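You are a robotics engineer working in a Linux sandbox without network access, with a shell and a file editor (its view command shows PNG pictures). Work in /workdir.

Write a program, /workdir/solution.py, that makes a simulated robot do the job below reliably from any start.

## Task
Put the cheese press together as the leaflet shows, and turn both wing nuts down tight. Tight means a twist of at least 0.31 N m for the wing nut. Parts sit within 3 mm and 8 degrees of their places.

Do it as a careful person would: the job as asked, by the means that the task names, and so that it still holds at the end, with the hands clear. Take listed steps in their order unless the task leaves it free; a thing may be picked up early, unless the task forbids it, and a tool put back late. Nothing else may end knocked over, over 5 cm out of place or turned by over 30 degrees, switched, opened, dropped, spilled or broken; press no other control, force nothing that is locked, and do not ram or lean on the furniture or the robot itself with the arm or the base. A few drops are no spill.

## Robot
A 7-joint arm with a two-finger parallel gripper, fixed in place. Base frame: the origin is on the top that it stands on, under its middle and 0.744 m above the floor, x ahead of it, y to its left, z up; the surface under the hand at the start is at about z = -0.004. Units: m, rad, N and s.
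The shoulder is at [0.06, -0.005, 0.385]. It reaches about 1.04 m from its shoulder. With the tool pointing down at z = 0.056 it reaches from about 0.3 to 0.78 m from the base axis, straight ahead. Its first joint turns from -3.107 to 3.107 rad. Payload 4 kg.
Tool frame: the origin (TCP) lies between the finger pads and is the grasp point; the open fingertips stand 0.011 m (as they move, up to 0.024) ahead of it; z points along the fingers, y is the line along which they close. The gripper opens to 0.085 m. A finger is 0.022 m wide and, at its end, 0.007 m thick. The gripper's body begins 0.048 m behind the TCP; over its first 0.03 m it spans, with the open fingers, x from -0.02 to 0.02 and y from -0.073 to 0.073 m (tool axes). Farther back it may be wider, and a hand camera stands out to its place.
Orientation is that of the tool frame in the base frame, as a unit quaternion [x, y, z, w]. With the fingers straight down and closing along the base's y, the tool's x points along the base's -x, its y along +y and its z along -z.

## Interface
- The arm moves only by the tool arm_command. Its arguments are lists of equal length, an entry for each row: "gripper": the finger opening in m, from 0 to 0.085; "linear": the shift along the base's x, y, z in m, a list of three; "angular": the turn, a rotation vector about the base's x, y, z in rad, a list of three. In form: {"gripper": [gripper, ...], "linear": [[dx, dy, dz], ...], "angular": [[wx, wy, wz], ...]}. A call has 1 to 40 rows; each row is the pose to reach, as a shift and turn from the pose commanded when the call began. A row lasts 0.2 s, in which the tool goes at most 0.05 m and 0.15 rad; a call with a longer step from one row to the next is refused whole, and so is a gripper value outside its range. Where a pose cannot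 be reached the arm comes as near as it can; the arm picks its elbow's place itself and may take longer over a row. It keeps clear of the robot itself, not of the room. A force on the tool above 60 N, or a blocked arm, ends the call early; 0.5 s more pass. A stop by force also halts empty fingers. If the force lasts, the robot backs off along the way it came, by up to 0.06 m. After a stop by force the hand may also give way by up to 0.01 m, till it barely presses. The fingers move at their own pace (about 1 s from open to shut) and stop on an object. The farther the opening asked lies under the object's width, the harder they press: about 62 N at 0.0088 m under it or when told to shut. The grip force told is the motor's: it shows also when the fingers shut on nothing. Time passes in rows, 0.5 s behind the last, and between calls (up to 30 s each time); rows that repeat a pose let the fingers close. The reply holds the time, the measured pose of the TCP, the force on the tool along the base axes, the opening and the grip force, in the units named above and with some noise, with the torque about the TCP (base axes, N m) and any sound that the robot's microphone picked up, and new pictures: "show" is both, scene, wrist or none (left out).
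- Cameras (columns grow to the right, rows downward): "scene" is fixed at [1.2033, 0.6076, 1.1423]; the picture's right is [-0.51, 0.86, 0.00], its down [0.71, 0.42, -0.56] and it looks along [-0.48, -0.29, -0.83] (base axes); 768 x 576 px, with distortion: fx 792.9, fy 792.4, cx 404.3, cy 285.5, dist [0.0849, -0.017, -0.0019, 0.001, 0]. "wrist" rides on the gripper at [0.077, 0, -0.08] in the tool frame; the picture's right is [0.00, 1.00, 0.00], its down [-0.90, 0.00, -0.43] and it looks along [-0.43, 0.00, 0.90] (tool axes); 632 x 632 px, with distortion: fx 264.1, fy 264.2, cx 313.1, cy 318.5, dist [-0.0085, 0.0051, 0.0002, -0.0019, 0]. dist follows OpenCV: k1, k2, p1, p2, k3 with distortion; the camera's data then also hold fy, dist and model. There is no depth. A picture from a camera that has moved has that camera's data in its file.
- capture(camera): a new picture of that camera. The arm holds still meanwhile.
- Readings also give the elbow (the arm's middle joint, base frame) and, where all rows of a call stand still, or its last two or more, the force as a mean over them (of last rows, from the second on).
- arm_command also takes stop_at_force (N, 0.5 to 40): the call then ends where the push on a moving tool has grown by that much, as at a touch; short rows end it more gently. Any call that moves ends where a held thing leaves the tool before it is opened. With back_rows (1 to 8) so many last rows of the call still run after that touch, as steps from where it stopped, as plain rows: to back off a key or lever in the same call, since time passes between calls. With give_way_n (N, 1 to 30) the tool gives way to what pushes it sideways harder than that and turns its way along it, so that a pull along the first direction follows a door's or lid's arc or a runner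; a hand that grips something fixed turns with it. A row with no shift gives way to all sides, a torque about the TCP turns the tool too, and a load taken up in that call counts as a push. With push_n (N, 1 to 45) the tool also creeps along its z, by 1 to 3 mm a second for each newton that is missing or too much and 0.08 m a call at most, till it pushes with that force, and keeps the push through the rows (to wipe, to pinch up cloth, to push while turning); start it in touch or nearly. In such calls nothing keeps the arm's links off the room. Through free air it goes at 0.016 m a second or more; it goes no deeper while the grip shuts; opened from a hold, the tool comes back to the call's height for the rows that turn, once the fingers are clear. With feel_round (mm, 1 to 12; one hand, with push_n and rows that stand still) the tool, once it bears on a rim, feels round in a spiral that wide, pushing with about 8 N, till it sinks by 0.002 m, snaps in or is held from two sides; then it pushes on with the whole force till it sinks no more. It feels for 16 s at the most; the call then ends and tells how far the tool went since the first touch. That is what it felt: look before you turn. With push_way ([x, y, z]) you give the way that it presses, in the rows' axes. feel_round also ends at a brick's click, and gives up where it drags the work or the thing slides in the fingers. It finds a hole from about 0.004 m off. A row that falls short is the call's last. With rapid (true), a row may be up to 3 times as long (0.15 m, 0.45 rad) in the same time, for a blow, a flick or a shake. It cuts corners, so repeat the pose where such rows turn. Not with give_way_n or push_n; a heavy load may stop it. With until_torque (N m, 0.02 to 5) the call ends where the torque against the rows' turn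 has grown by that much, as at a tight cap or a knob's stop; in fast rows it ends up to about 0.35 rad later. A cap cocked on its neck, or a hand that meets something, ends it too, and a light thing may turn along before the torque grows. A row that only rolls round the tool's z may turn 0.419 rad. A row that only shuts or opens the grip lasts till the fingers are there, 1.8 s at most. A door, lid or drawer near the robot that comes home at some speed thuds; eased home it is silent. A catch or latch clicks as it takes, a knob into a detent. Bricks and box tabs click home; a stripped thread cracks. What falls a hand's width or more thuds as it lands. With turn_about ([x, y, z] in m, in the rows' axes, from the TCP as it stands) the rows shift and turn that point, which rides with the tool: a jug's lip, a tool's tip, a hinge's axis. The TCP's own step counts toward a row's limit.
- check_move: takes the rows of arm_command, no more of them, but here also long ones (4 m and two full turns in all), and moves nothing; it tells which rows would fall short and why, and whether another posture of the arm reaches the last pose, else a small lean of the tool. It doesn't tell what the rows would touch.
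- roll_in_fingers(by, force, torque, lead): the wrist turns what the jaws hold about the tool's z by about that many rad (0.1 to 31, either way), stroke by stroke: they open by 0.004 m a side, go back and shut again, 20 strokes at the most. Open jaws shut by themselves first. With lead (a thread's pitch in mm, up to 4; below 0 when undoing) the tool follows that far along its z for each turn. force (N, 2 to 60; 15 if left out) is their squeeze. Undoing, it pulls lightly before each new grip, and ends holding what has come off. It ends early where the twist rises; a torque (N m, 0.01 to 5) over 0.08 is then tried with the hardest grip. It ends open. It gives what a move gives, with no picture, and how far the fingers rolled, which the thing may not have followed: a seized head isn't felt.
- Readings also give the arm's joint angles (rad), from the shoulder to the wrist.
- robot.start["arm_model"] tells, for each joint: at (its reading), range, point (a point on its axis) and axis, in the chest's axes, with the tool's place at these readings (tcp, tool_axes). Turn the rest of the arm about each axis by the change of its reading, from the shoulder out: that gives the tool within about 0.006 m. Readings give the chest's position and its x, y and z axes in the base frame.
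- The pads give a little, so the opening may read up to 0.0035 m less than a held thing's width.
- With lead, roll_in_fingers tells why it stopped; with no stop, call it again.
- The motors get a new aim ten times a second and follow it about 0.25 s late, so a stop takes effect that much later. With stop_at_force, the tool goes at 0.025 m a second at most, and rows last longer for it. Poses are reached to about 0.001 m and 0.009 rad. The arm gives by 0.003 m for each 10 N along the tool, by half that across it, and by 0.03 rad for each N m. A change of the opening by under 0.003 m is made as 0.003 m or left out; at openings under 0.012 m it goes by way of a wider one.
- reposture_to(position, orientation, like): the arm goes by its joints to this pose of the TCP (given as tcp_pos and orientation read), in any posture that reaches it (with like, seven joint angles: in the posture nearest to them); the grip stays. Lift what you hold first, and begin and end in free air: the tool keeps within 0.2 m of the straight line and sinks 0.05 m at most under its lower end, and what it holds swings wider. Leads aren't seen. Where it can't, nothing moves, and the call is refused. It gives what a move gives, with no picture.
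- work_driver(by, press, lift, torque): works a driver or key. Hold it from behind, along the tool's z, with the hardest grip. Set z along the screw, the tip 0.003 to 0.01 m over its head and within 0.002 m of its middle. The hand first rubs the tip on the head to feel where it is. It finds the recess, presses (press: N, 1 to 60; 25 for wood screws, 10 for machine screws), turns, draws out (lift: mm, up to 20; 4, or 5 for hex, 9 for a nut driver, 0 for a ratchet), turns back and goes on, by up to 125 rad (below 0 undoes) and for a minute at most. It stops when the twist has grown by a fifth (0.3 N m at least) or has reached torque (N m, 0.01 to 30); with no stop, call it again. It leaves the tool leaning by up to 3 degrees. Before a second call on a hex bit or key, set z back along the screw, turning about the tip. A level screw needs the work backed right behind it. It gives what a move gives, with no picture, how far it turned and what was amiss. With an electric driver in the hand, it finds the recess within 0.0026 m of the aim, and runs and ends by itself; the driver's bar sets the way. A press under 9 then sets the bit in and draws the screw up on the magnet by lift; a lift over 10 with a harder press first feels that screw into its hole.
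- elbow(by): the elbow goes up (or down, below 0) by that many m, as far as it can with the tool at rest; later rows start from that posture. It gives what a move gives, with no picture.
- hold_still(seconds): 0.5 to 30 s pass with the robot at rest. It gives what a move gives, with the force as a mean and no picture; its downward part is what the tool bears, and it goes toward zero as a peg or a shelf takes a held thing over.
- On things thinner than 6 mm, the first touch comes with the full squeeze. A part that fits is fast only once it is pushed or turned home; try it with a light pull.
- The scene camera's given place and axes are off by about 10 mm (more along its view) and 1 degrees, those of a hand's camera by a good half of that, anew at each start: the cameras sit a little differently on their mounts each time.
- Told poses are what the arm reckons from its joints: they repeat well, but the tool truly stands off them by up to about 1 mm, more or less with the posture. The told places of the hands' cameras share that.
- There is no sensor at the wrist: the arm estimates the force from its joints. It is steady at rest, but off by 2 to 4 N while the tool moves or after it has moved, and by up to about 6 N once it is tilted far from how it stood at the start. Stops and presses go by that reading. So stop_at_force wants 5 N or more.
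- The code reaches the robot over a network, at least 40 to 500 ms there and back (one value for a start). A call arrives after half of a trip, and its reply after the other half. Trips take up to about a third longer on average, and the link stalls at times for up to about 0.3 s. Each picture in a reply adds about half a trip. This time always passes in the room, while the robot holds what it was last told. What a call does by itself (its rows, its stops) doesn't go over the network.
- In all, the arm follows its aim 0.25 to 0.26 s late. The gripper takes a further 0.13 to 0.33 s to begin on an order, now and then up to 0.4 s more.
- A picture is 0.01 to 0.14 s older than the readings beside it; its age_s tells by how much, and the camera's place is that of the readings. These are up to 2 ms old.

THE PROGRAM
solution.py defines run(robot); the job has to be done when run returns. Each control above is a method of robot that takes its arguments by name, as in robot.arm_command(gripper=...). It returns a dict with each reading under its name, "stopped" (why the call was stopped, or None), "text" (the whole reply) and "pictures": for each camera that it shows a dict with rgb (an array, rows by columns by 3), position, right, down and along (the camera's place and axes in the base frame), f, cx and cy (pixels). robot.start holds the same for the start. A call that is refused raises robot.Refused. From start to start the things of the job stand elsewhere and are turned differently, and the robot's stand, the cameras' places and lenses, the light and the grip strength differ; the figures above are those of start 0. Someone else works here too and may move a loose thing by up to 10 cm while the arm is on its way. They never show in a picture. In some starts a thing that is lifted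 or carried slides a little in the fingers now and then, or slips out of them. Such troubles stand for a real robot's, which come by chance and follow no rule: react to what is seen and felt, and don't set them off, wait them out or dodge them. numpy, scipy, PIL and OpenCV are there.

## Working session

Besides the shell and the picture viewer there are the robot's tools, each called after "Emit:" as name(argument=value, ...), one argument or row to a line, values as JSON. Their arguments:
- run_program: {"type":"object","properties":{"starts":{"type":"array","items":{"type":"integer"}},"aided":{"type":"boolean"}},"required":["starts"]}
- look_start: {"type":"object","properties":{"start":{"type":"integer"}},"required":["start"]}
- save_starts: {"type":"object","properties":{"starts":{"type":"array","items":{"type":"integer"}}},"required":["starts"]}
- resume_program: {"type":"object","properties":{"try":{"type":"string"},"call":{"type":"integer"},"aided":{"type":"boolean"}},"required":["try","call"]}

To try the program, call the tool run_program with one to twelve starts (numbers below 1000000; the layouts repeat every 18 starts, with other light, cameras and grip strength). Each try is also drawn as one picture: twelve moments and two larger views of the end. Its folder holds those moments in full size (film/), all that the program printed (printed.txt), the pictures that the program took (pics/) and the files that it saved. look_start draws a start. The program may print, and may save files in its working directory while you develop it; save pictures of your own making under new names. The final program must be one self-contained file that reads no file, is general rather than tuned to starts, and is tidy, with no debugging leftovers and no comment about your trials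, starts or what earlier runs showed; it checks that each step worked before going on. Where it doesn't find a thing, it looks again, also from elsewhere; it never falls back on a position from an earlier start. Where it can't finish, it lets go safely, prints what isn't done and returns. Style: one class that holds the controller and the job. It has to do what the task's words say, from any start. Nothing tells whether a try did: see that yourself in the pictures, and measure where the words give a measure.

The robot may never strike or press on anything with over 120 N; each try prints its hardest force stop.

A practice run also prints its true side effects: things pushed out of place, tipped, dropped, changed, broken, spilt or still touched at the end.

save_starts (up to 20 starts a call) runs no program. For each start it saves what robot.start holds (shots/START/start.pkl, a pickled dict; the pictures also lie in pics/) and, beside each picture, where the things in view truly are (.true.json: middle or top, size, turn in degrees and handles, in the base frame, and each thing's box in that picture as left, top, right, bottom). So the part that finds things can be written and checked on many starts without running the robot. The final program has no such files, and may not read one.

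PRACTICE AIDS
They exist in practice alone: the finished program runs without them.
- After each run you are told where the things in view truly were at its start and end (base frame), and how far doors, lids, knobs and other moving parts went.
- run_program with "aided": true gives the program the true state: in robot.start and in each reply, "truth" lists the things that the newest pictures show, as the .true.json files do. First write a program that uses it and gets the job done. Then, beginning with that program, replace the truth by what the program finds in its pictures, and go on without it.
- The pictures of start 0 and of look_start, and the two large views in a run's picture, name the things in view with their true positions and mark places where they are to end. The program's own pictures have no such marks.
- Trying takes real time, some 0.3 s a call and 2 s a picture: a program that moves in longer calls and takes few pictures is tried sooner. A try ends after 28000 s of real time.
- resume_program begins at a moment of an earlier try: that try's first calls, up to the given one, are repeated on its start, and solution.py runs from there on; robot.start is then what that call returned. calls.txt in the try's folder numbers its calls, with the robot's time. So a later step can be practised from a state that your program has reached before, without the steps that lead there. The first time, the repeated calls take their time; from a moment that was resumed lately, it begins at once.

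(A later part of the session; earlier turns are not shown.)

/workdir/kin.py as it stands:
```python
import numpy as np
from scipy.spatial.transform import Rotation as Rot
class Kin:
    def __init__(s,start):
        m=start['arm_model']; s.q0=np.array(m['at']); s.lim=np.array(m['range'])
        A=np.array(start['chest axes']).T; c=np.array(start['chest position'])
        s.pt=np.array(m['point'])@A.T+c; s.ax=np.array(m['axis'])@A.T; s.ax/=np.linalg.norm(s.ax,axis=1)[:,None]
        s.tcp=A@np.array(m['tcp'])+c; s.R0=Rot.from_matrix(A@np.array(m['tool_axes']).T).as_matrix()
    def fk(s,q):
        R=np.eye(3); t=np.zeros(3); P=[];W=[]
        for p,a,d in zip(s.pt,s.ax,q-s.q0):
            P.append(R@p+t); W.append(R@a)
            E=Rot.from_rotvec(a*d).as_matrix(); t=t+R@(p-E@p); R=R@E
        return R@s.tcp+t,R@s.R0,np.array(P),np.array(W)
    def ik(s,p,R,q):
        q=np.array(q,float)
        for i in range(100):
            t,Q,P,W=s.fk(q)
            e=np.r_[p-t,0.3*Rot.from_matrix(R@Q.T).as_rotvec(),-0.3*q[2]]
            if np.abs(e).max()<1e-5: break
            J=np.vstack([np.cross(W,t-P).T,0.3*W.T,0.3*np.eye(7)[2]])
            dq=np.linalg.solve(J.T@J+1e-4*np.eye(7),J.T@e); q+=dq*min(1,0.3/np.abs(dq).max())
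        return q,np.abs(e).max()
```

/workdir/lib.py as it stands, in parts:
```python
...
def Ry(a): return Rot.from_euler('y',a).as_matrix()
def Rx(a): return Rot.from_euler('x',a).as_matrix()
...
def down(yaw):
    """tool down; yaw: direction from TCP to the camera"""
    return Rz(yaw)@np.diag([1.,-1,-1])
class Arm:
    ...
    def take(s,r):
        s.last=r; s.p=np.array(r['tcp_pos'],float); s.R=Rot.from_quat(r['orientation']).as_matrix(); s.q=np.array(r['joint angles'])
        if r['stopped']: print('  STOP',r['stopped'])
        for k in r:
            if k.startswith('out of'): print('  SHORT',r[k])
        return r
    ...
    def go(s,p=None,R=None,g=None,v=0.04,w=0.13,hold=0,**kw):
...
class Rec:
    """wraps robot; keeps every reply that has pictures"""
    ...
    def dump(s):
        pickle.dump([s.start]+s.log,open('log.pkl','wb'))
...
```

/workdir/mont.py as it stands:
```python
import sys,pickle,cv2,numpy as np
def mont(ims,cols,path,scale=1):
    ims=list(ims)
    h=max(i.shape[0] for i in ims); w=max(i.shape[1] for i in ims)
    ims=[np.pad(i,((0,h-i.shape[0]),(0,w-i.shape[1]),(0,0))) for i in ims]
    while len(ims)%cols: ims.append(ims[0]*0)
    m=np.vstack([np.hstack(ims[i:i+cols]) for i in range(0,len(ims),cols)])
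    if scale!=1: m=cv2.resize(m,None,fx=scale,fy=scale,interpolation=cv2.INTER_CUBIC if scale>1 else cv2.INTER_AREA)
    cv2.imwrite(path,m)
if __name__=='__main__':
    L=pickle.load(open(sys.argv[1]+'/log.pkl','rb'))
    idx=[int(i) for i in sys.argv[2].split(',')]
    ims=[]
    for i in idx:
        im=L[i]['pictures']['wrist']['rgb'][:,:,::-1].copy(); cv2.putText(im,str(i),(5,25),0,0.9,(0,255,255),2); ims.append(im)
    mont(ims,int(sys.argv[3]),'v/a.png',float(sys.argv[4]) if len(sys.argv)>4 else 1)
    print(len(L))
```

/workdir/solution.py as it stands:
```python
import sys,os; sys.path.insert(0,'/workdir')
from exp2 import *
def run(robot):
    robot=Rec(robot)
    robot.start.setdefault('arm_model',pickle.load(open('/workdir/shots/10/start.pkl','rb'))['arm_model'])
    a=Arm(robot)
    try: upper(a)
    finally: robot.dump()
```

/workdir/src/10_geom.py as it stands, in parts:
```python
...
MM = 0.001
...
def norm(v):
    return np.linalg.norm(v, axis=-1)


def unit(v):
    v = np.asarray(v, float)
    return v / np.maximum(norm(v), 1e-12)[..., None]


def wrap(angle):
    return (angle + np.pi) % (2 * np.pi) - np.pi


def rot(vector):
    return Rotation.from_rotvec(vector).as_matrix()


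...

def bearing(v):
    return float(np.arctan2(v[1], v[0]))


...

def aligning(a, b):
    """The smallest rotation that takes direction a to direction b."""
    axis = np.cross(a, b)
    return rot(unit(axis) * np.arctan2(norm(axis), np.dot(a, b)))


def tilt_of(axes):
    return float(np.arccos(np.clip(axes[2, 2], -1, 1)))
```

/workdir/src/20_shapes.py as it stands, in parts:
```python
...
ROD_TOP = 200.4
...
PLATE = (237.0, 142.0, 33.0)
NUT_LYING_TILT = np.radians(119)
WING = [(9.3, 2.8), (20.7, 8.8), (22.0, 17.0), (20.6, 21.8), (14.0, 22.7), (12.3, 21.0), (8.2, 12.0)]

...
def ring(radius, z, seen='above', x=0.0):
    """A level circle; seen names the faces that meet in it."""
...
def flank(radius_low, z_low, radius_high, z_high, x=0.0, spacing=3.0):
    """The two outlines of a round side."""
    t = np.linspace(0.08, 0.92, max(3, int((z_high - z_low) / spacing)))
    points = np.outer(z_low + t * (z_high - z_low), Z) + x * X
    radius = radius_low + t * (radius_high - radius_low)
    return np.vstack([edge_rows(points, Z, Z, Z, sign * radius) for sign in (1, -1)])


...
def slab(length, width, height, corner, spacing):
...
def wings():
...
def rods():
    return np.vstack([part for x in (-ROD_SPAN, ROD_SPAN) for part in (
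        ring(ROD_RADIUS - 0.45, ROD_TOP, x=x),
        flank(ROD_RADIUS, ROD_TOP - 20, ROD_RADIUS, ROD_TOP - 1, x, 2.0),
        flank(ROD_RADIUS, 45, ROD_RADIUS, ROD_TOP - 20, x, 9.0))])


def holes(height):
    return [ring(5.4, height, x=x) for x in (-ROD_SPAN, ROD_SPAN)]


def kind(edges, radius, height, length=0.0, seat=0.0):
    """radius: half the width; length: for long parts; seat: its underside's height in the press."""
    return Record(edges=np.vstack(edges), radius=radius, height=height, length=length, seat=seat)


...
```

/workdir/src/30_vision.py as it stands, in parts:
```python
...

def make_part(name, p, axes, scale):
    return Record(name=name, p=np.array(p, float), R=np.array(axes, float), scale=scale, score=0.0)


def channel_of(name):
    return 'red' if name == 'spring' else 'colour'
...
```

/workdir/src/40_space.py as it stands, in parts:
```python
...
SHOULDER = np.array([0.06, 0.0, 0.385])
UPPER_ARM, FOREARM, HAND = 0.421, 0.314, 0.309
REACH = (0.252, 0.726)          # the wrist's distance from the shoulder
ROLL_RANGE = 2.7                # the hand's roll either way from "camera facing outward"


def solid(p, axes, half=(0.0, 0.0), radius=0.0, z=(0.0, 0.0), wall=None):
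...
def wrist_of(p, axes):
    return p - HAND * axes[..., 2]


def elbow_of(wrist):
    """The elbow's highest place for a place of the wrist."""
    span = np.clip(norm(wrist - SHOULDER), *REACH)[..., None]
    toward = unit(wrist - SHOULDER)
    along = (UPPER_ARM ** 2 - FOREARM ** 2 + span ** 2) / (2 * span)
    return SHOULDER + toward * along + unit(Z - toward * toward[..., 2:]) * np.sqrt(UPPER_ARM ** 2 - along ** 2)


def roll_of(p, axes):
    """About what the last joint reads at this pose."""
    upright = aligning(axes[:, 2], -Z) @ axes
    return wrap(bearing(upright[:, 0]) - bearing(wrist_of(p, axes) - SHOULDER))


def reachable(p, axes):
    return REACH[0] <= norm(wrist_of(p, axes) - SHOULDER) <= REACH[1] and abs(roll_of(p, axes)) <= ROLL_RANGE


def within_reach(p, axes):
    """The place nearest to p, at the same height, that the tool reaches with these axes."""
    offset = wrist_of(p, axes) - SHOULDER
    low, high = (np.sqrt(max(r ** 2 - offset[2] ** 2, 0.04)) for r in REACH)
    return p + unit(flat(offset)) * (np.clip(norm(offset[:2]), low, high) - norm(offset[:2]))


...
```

```bash
cd /workdir && cat > lay.py <<'E'
import json,numpy as np,cv2,glob
from mont import mont
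ims=[]
for s in list(range(16))+[17]:
    T={}
    things=json.load(open(f'shots/{s}/pics/000_scene.true.json'))['things']
    im=np.full((480,400,3),255,np.uint8); k=400
    P=lambda x,y:(int((x+0.05)*k),int(240-y*k))
    for r in (0.2,0.3,0.72,0.8): cv2.circle(im,P(0.06,0),int(r*k),(200,200,200),1)
    for o in things:
        c=o['centre']; sz=o['size']; n=o['name']
        col={'wing nut':(0,160,220),'coil spring':(0,0,255),'thrust collar':(0,0,0),'cheese press leaflet':(0,160,0)}.get(n,(160,60,0))
        if abs(sz[0]-sz[1])<0.004: cv2.circle(im,P(*c[:2]),int(sz[0]/2*k),col,1,cv2.LINE_AA)
        else:
            a=np.radians(o['yaw']); u=np.array([np.cos(a),np.sin(a)]); v=np.array([-u[1],u[0]])
            pts=[P(*(np.array(c[:2])+i*u*sz[0]/2+j*v*sz[1]/2)) for i,j in((1,1),(1,-1),(-1,-1),(-1,1))]
            cv2.polylines(im,[np.array(pts)],True,col,2 if o['tilt']>20 else 1,cv2.LINE_AA)
    cv2.putText(im,f'{s} n={len(things)}',(5,20),0,0.7,(0,0,0),2); cv2.rectangle(im,(0,0),(399,479),(0,0,0),1)
    ims.append(im)
mont(ims[:9],5,'v/lay1.png'); mont(ims[9:],4,'v/lay2.png')
E
python3 lay.py
```

```text
(no output)
```

View /workdir/v/lay1.png

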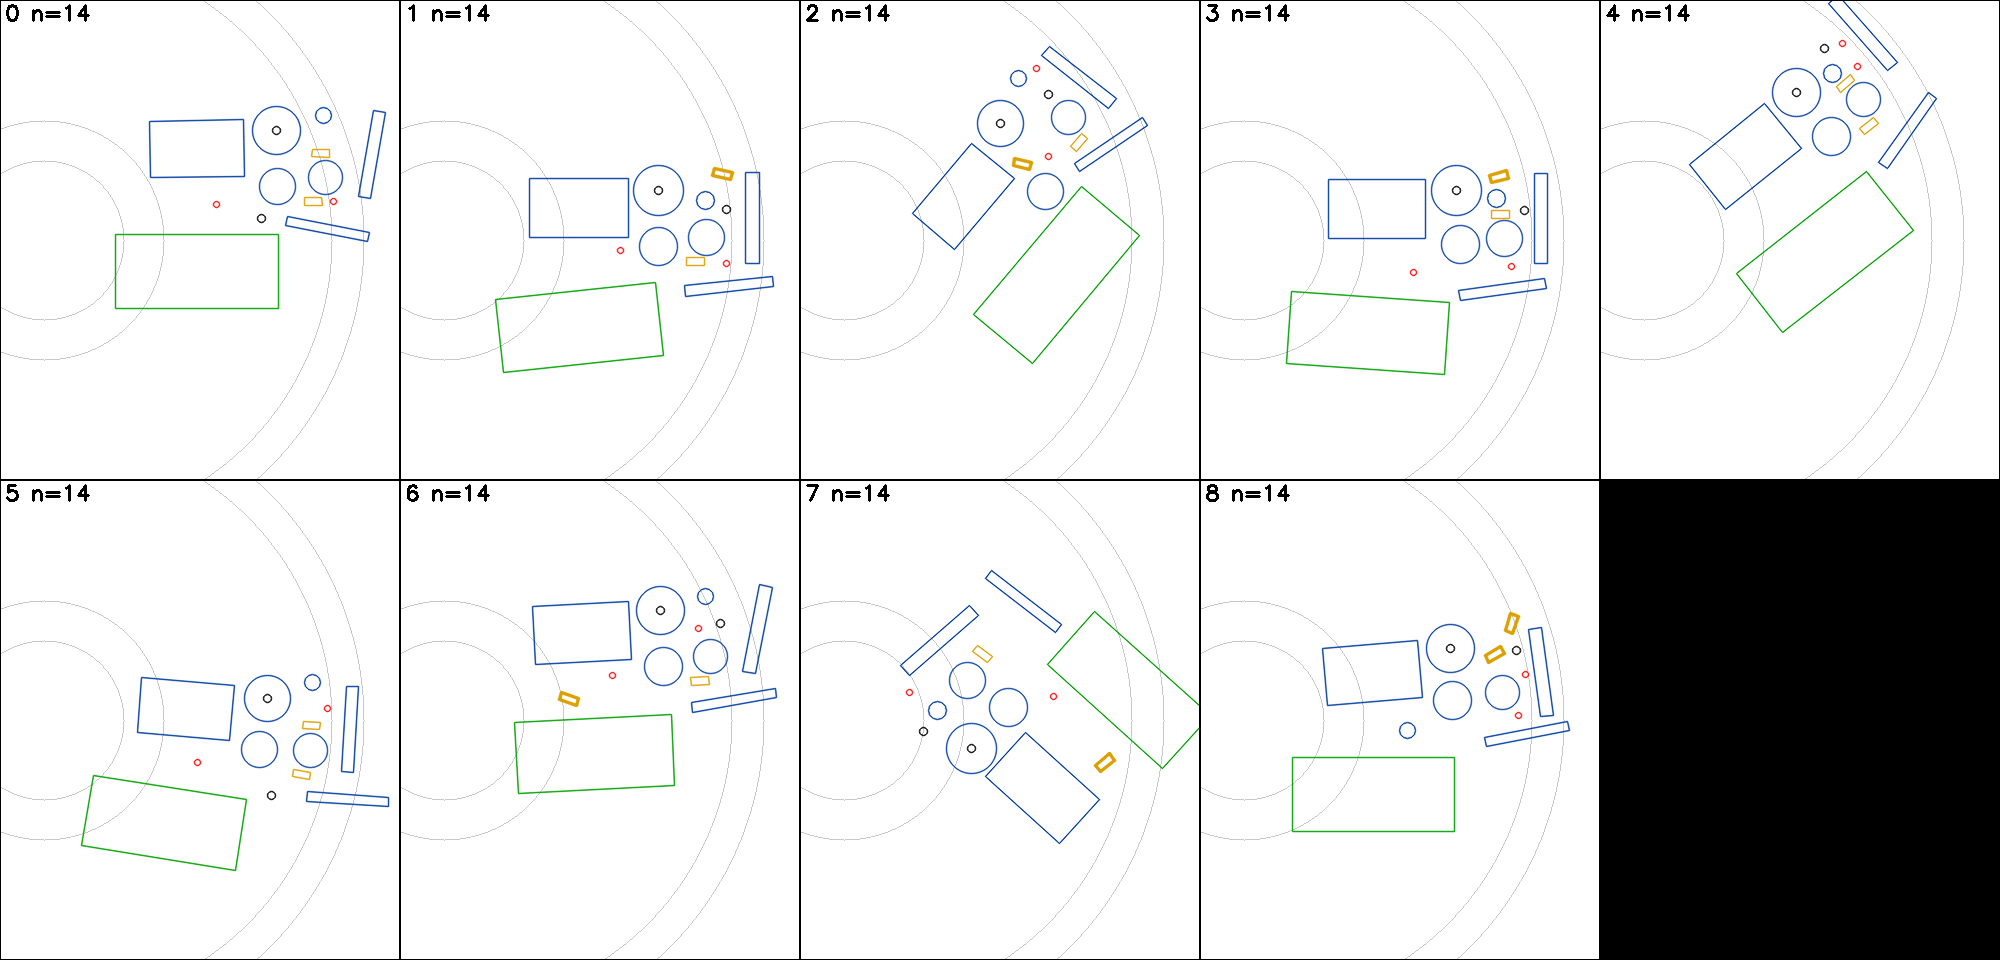

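View /workdir/v/lay2.png

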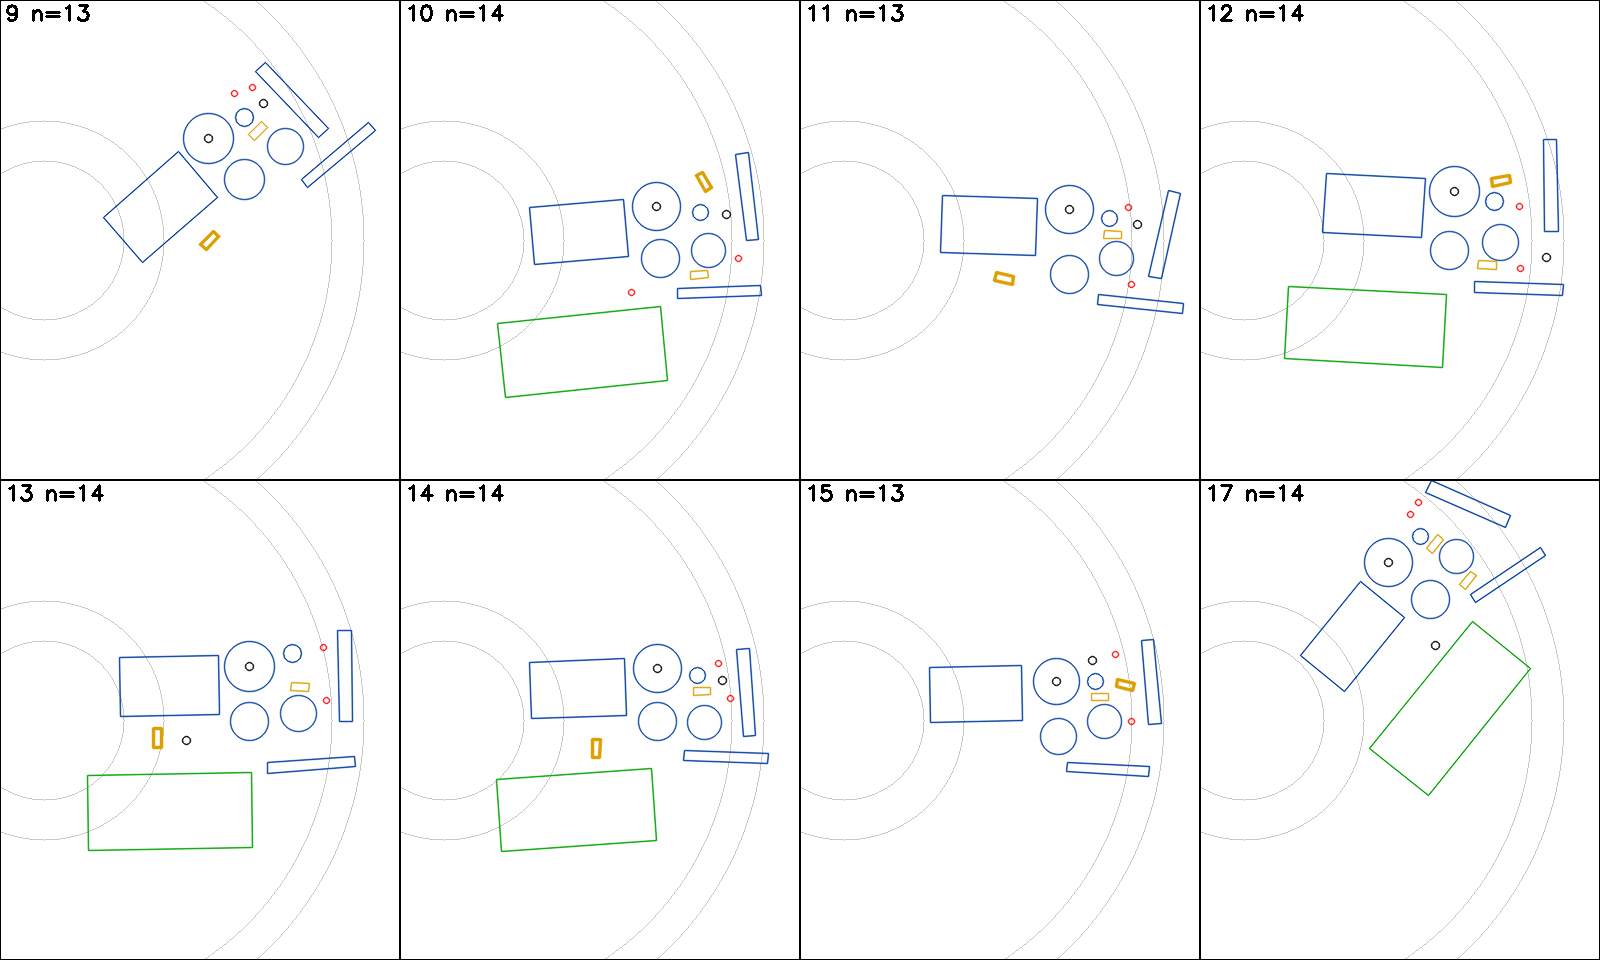

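```bash
cd /workdir && python3 - <<'E'
import pickle,numpy as np
np.set_printoptions(precision=3,suppress=True,linewidth=170)
for s in (0,2,7,9,17):
    S=pickle.load(open(f'shots/{s}/start.pkl','rb'))
    print(s,S['tcp_pos'],S['orientation'],S['joint angles'],S['chest position'])
print(S['arm_model']['range'])
from kin import Kin
from lib import down
K=Kin(S)
for p in ([0.55,0.1,0.33],[0.5,0,0.33],[0.3,0,0.05],[0.28,0,0.2]):
    az=np.arctan2(p[1],p[0]-0.06)
    print(p,K.ik(np.array(p),down(az),[az,0.6,0,1.5,0,1.0,0]))
E
cat runs/005_start10/solution.py | head -50
```

```text
0 [0.4086, 0.1879, 0.2961] [0.0, 1.0, 0.001, 0.001] [0.054, 0.394, -0.59, 1.826, 0.257, 0.997, 2.393] [0.0001, 0.0001, 0.3847]
2 [0.524, -0.1544, 0.3267] [-0.001, 1.0, -0.001, 0.002] [0.129, 0.555, 0.735, 1.492, -0.384, 1.239, -2.484] [0.0001, 0.0001, 0.3847]
7 [0.4763, 0.2606, 0.336] [0.0, 1.0, 0.0, -0.001] [0.297, 0.529, -0.421, 1.431, 0.218, 1.23, 2.403] [0.0001, 0.0001, 0.3847]
9 [0.2799, 0.4349, 0.3228] [0.0, 1.0, 0.0, 0.0] [1.037, 0.496, -0.099, 1.482, 0.052, 1.168, 1.997] [0.0001, -0.0001, 0.3847]
17 [0.4618, 0.3423, 0.3425] [0.0, 1.0, 0.0, 0.0] [0.616, 0.574, -0.152, 1.283, 0.086, 1.29, 2.374] [0.0001, -0.0001, 0.3848]
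[[-3.05433, 3.05433], [-2.19911, 2.19911], [-3.05433, 3.05433], [0.03491, 2.53073], [-3.05433, 3.05433], [-2.04204, 2.04204], [-3.05433, 3.05433]]
[0.55, 0.1, 0.33] (array([ 0.1989,  0.5124,  0.    ,  1.4229, -0.    ,  1.2063,  0.0025]), np.float64(1.7659220490135904e-07))
[0.5, 0, 0.33] (array([-0.0028,  0.381 ,  0.    ,  1.637 , -0.    ,  1.1236,  0.0029]), np.float64(3.3145270972804515e-07))
[0.3, 0, 0.05] (array([-0.0052,  0.8424,  0.    ,  2.5372, -0.0001, -0.2381,  0.0053]), np.float64(4.305809613469602e-06))
[0.28, 0, 0.2] (array([-0.0056,  0.2161,  0.    ,  2.5002,  0.    ,  0.4253,  0.0056]), np.float64(2.94761368044294e-06))
import sys,os; sys.path.insert(0,'/workdir')
from lib import *
def run(robot):
    robot=Rec(robot)
    a=Arm(robot); T=robot.start
    a.go([a.p[0],a.p[1],0.34])
    st=np.array(find(T,'cheese press stand')[0]['centre']); pan=np.array(find(T,'whey pan')[0]['centre'])
    c=np.r_[pan[:2]-[0.04,0.05],0.30]; az=a.az(c)
    q,e=a.K.ik(c,down(az),[az,0.6,0,1.5,0,1.0,0])
    a.take(robot.reposture_to(position=c.tolist(),orientation=Rot.from_matrix(down(az)).as_quat().tolist(),like=q.tolist()))
    for y in (1.2,2.4,-1.2,-2.4):
        a.go(c,down(az+y),hold=2,show='wrist')
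    for d,R in [([0.08,0,0],down(az)),([-0.08,0,0],down(az)@Ry(0.0)),([0,0,0],down(az)@Ry(0.45)),([0,0,0],down(az)@Ry(-0.45)),([0,0,0],down(az)@Rx(0.45)),([0,0,0],down(az)@Rx(-0.45))]:
        a.go(c+d,R,hold=2,show='wrist')
    for p,z,ys in [([0.40,0.03],0.24,(0,1.57,2.6,-1.57)),([0.60,0.08],0.11,(0.2,1.57,2.7)),([0.60,-0.03],0.11,(-1.5,0,1.5)),([0.72,0.10],0.115,(-0.7,0.9,2.7)),([0.72,-0.06],0.085,(-2.7,-1.3,0.2)),([0.76,0.02],0.085,(-0.3,1.5,-1.6))]:
        a.go([p[0],p[1],max(z,a.p[2])])
        for y in ys:
            a.go([p[0],p[1],z],down(y),hold=2,show='wrist')
    robot.dump()
```

```bash
cd /workdir && python3 - <<'E'
s=open('src/10_geom.py').read()
s=s.replace('''def bearing(v):
    return float(np.arctan2(v[1], v[0]))
''','''def bearing(v):
    return np.arctan2(v[..., 1], v[..., 0])
''')
s=s.replace('''def aligning(a, b):
    """The smallest rotation that takes direction a to direction b."""
    axis = np.cross(a, b)
    return rot(unit(axis) * np.arctan2(norm(axis), np.dot(a, b)))


''','')
s=s.replace('''    return float(np.arccos(np.clip(axes[2, 2], -1, 1)))
''','''    return np.arccos(np.clip(axes[..., 2, 2], -1, 1))
''')
open('src/10_geom.py','w').write(s)

s=open('src/20_shapes.py').read()
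i=s.index('def kind(')
s=s[:i]+'''def kind(edges, radius, height, length=0.0, seat=0.0, entry=ROD_TOP, rests=(0,)):
    """radius: half the width; length: for long parts; seat: its underside's height in the press;
    entry: the height from which it is guided there; rests: the tilts at which it may lie about."""
    return Record(edges=np.vstack(edges), radius=radius, height=height, length=length, seat=seat,
                  entry=entry, rests=np.radians(rests))


KINDS = {
    'stand': kind([slab(*PLATE, 8, 8), ring(61.5, PLATE[2]), rods()], PLATE[1] / 2, PLATE[2], PLATE[0]),
    'pan': kind([ring(60.5, 19.0), ring(58.2, 19.0), ring(50.3, 8.8), ring(60.5, 0.5, 'outside')],
                60.5, 19.3, seat=29.5, entry=33.0),
    'mould': kind([ring(47.3, 68.4), ring(45.0, 68.4), ring(47.3, 1.0, 'outside'),
                   flank(47.3, 2, 47.3, 66, spacing=5)], 47.3, 68.4, seat=33.3, entry=38.3),
    'follower': kind([ring(43.6, 7.8), ring(12.0, 50.3), ring(14.2, 47.3, 'outside'),
                      flank(14.2, 10, 14.2, 47)], 43.6, 50.3, seat=37.3, entry=101.7),
    'pusher': kind([ring(21.8, 75.3), ring(6.3, 84.5), ring(21.8, 1.0, 'outside'),
                    flank(21.8, 2, 21.8, 74, spacing=4)], 21.8, 84.5, seat=45.5, entry=87.6, rests=(0, 90)),
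    'pressure bar': kind([slab(218, 32.3, 17.3, 4, 6), ring(8.3, 17.4), *holes(17.4)],
                         16.15, 17.3, 218, seat=120.8),
    'top bar': kind([slab(210, 24.6, 9.4, 4, 6), *holes(9.4)], 12.3, 9.4, 210, seat=176.3),
    'spring': kind([ring(8.7, 36.3, 'behind'), ring(8.7, 1.5, 'outside'), flank(8.7, 2, 8.7, 36)],
                   8.8, 38.2, seat=138.1, rests=(0, 90)),
    'nut': kind([ring(8.0, 12.0), ring(4.8, 12.0, 'top'), flank(9.4, 0, 8.0, 12), wings(),
                 ring(9.4, 0.2, 'below'), ring(4.8, 0.2, 'bottom')],
                9.5, 22.7, 44, seat=194.2, rests=(0, 119)),
    'collar': kind([ring(11.3, 8.3), ring(5.3, 8.3), ring(11.2, 0.3, 'outside')], 11.3, 8.5, seat=185.7),
}


def make_part(name, p, axes, scale):
    return Record(name=name, p=np.array(p, float), R=np.array(axes, float), scale=scale, score=0.0)


def posed(part, p, axes=None):
    return make_part(part.name, p, part.R if axes is None else axes, part.scale)


def outline(part):
    """Points on the part's edges, from its origin in its own axes (m)."""
    edges = KINDS[part.name].edges
    return edges[edges[:, 12] == 0, :3] * part.scale * MM


def resting(name, tilt, floor, scale):
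    """A part at x = y = 0 that rests on the floor, tilted about its x."""
    part = make_part(name, Z * floor, rot(X * tilt), scale)
    if tilt:
        part.p[2] -= (outline(part) @ part.R[2]).min()
    return part


def middle_of(part):
    return part.p + part.R[:, 2] * KINDS[part.name].height * part.scale * MM / 2


def is_upright(part):
    return tilt_of(part.R) < 0.5


def has_heading(part):
    """Whether a turn about the vertical shows."""
    return KINDS[part.name].length > 0 or not is_upright(part)
'''
s=s.replace("NUT_LYING_TILT = np.radians(119)\n","PAN_FLOOR = 3.8\n")
open('src/20_shapes.py','w').write(s)

s=open('src/30_vision.py').read()
s=s.replace('''def make_part(name, p, axes, scale):
    return Record(name=name, p=np.array(p, float), R=np.array(axes, float), scale=scale, score=0.0)


''','')
open('src/30_vision.py','w').write(s)

s=open('src/40_space.py').read()
a=s.index('def roll_of'); b=s.index('def within_reach')
s=s[:a]+'''def roll_of(p, axes):
    """About what the last joint reads at this pose."""
    x, z = axes[..., 0], axes[..., 2]
    camera_side = x + z * x[..., 2:] / (1 - z[..., 2:])
    return wrap(bearing(camera_side) - bearing(wrist_of(p, axes) - SHOULDER))


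def reachable(p, axes):
    wrist = wrist_of(p, axes)
    span = norm(wrist - SHOULDER)
    bend = np.arccos(np.clip(np.sum(unit(wrist - elbow_of(wrist)) * axes[..., 2], -1), -1, 1))
    return (REACH[0] <= span) & (span <= REACH[1]) & (bend < WRIST_BEND) & (np.abs(roll_of(p, axes)) <= ROLL_RANGE)


'''+s[b:]
s=s.replace('''ROLL_RANGE = 2.7                # the hand's roll either way from "camera facing outward"
''','''ROLL_RANGE = 2.7                # the hand's roll either way from "camera facing outward"
WRIST_BEND = 1.9
''')
s=s.replace("REACH = (0.252, 0.726)          #","REACH = (0.25, 0.724)           #")
open('src/40_space.py','w').write(s)
E
cat > survey_exp.py <<'E'
import sys,os; sys.path.insert(0,'/workdir')
from lib import *
def run(robot):
    robot=Rec(robot)
    a=Arm(robot)
    a.go([a.p[0],a.p[1],0.35])
    c=np.array([0.53,0.1,0.33]); az=a.az(c)
    a.take(robot.reposture_to(position=c.tolist(),orientation=Rot.from_matrix(down(az)).as_quat().tolist(),like=[az,0.5,0,1.45,0,1.2,0]))
    def cap(p,R):
        a.go(p,R,hold=1); a.take(robot.capture(camera='wrist')); print(np.round(a.q,2))
    for y,R in [(2.4,np.eye(3)),(1.2,Ry(0.45)),(0,Rx(0.45)),(0,Ry(-0.45)),(0,Rx(-0.45)),(-1.2,Ry(0.45)),(-2.4,np.eye(3))]:
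        cap(c,down(az+y)@R)
    for r,bs in ((0.36,(-0.6,0.2,1.0)),(0.68,(1.05,0.6,0.15,-0.3))):
        for b in bs:
            cap([0.06+r*np.cos(b),r*np.sin(b),0.32],down(b)@Ry(0.3))
    robot.dump()
E
cp survey_exp.py solution.py
```

```text
(no output)
```

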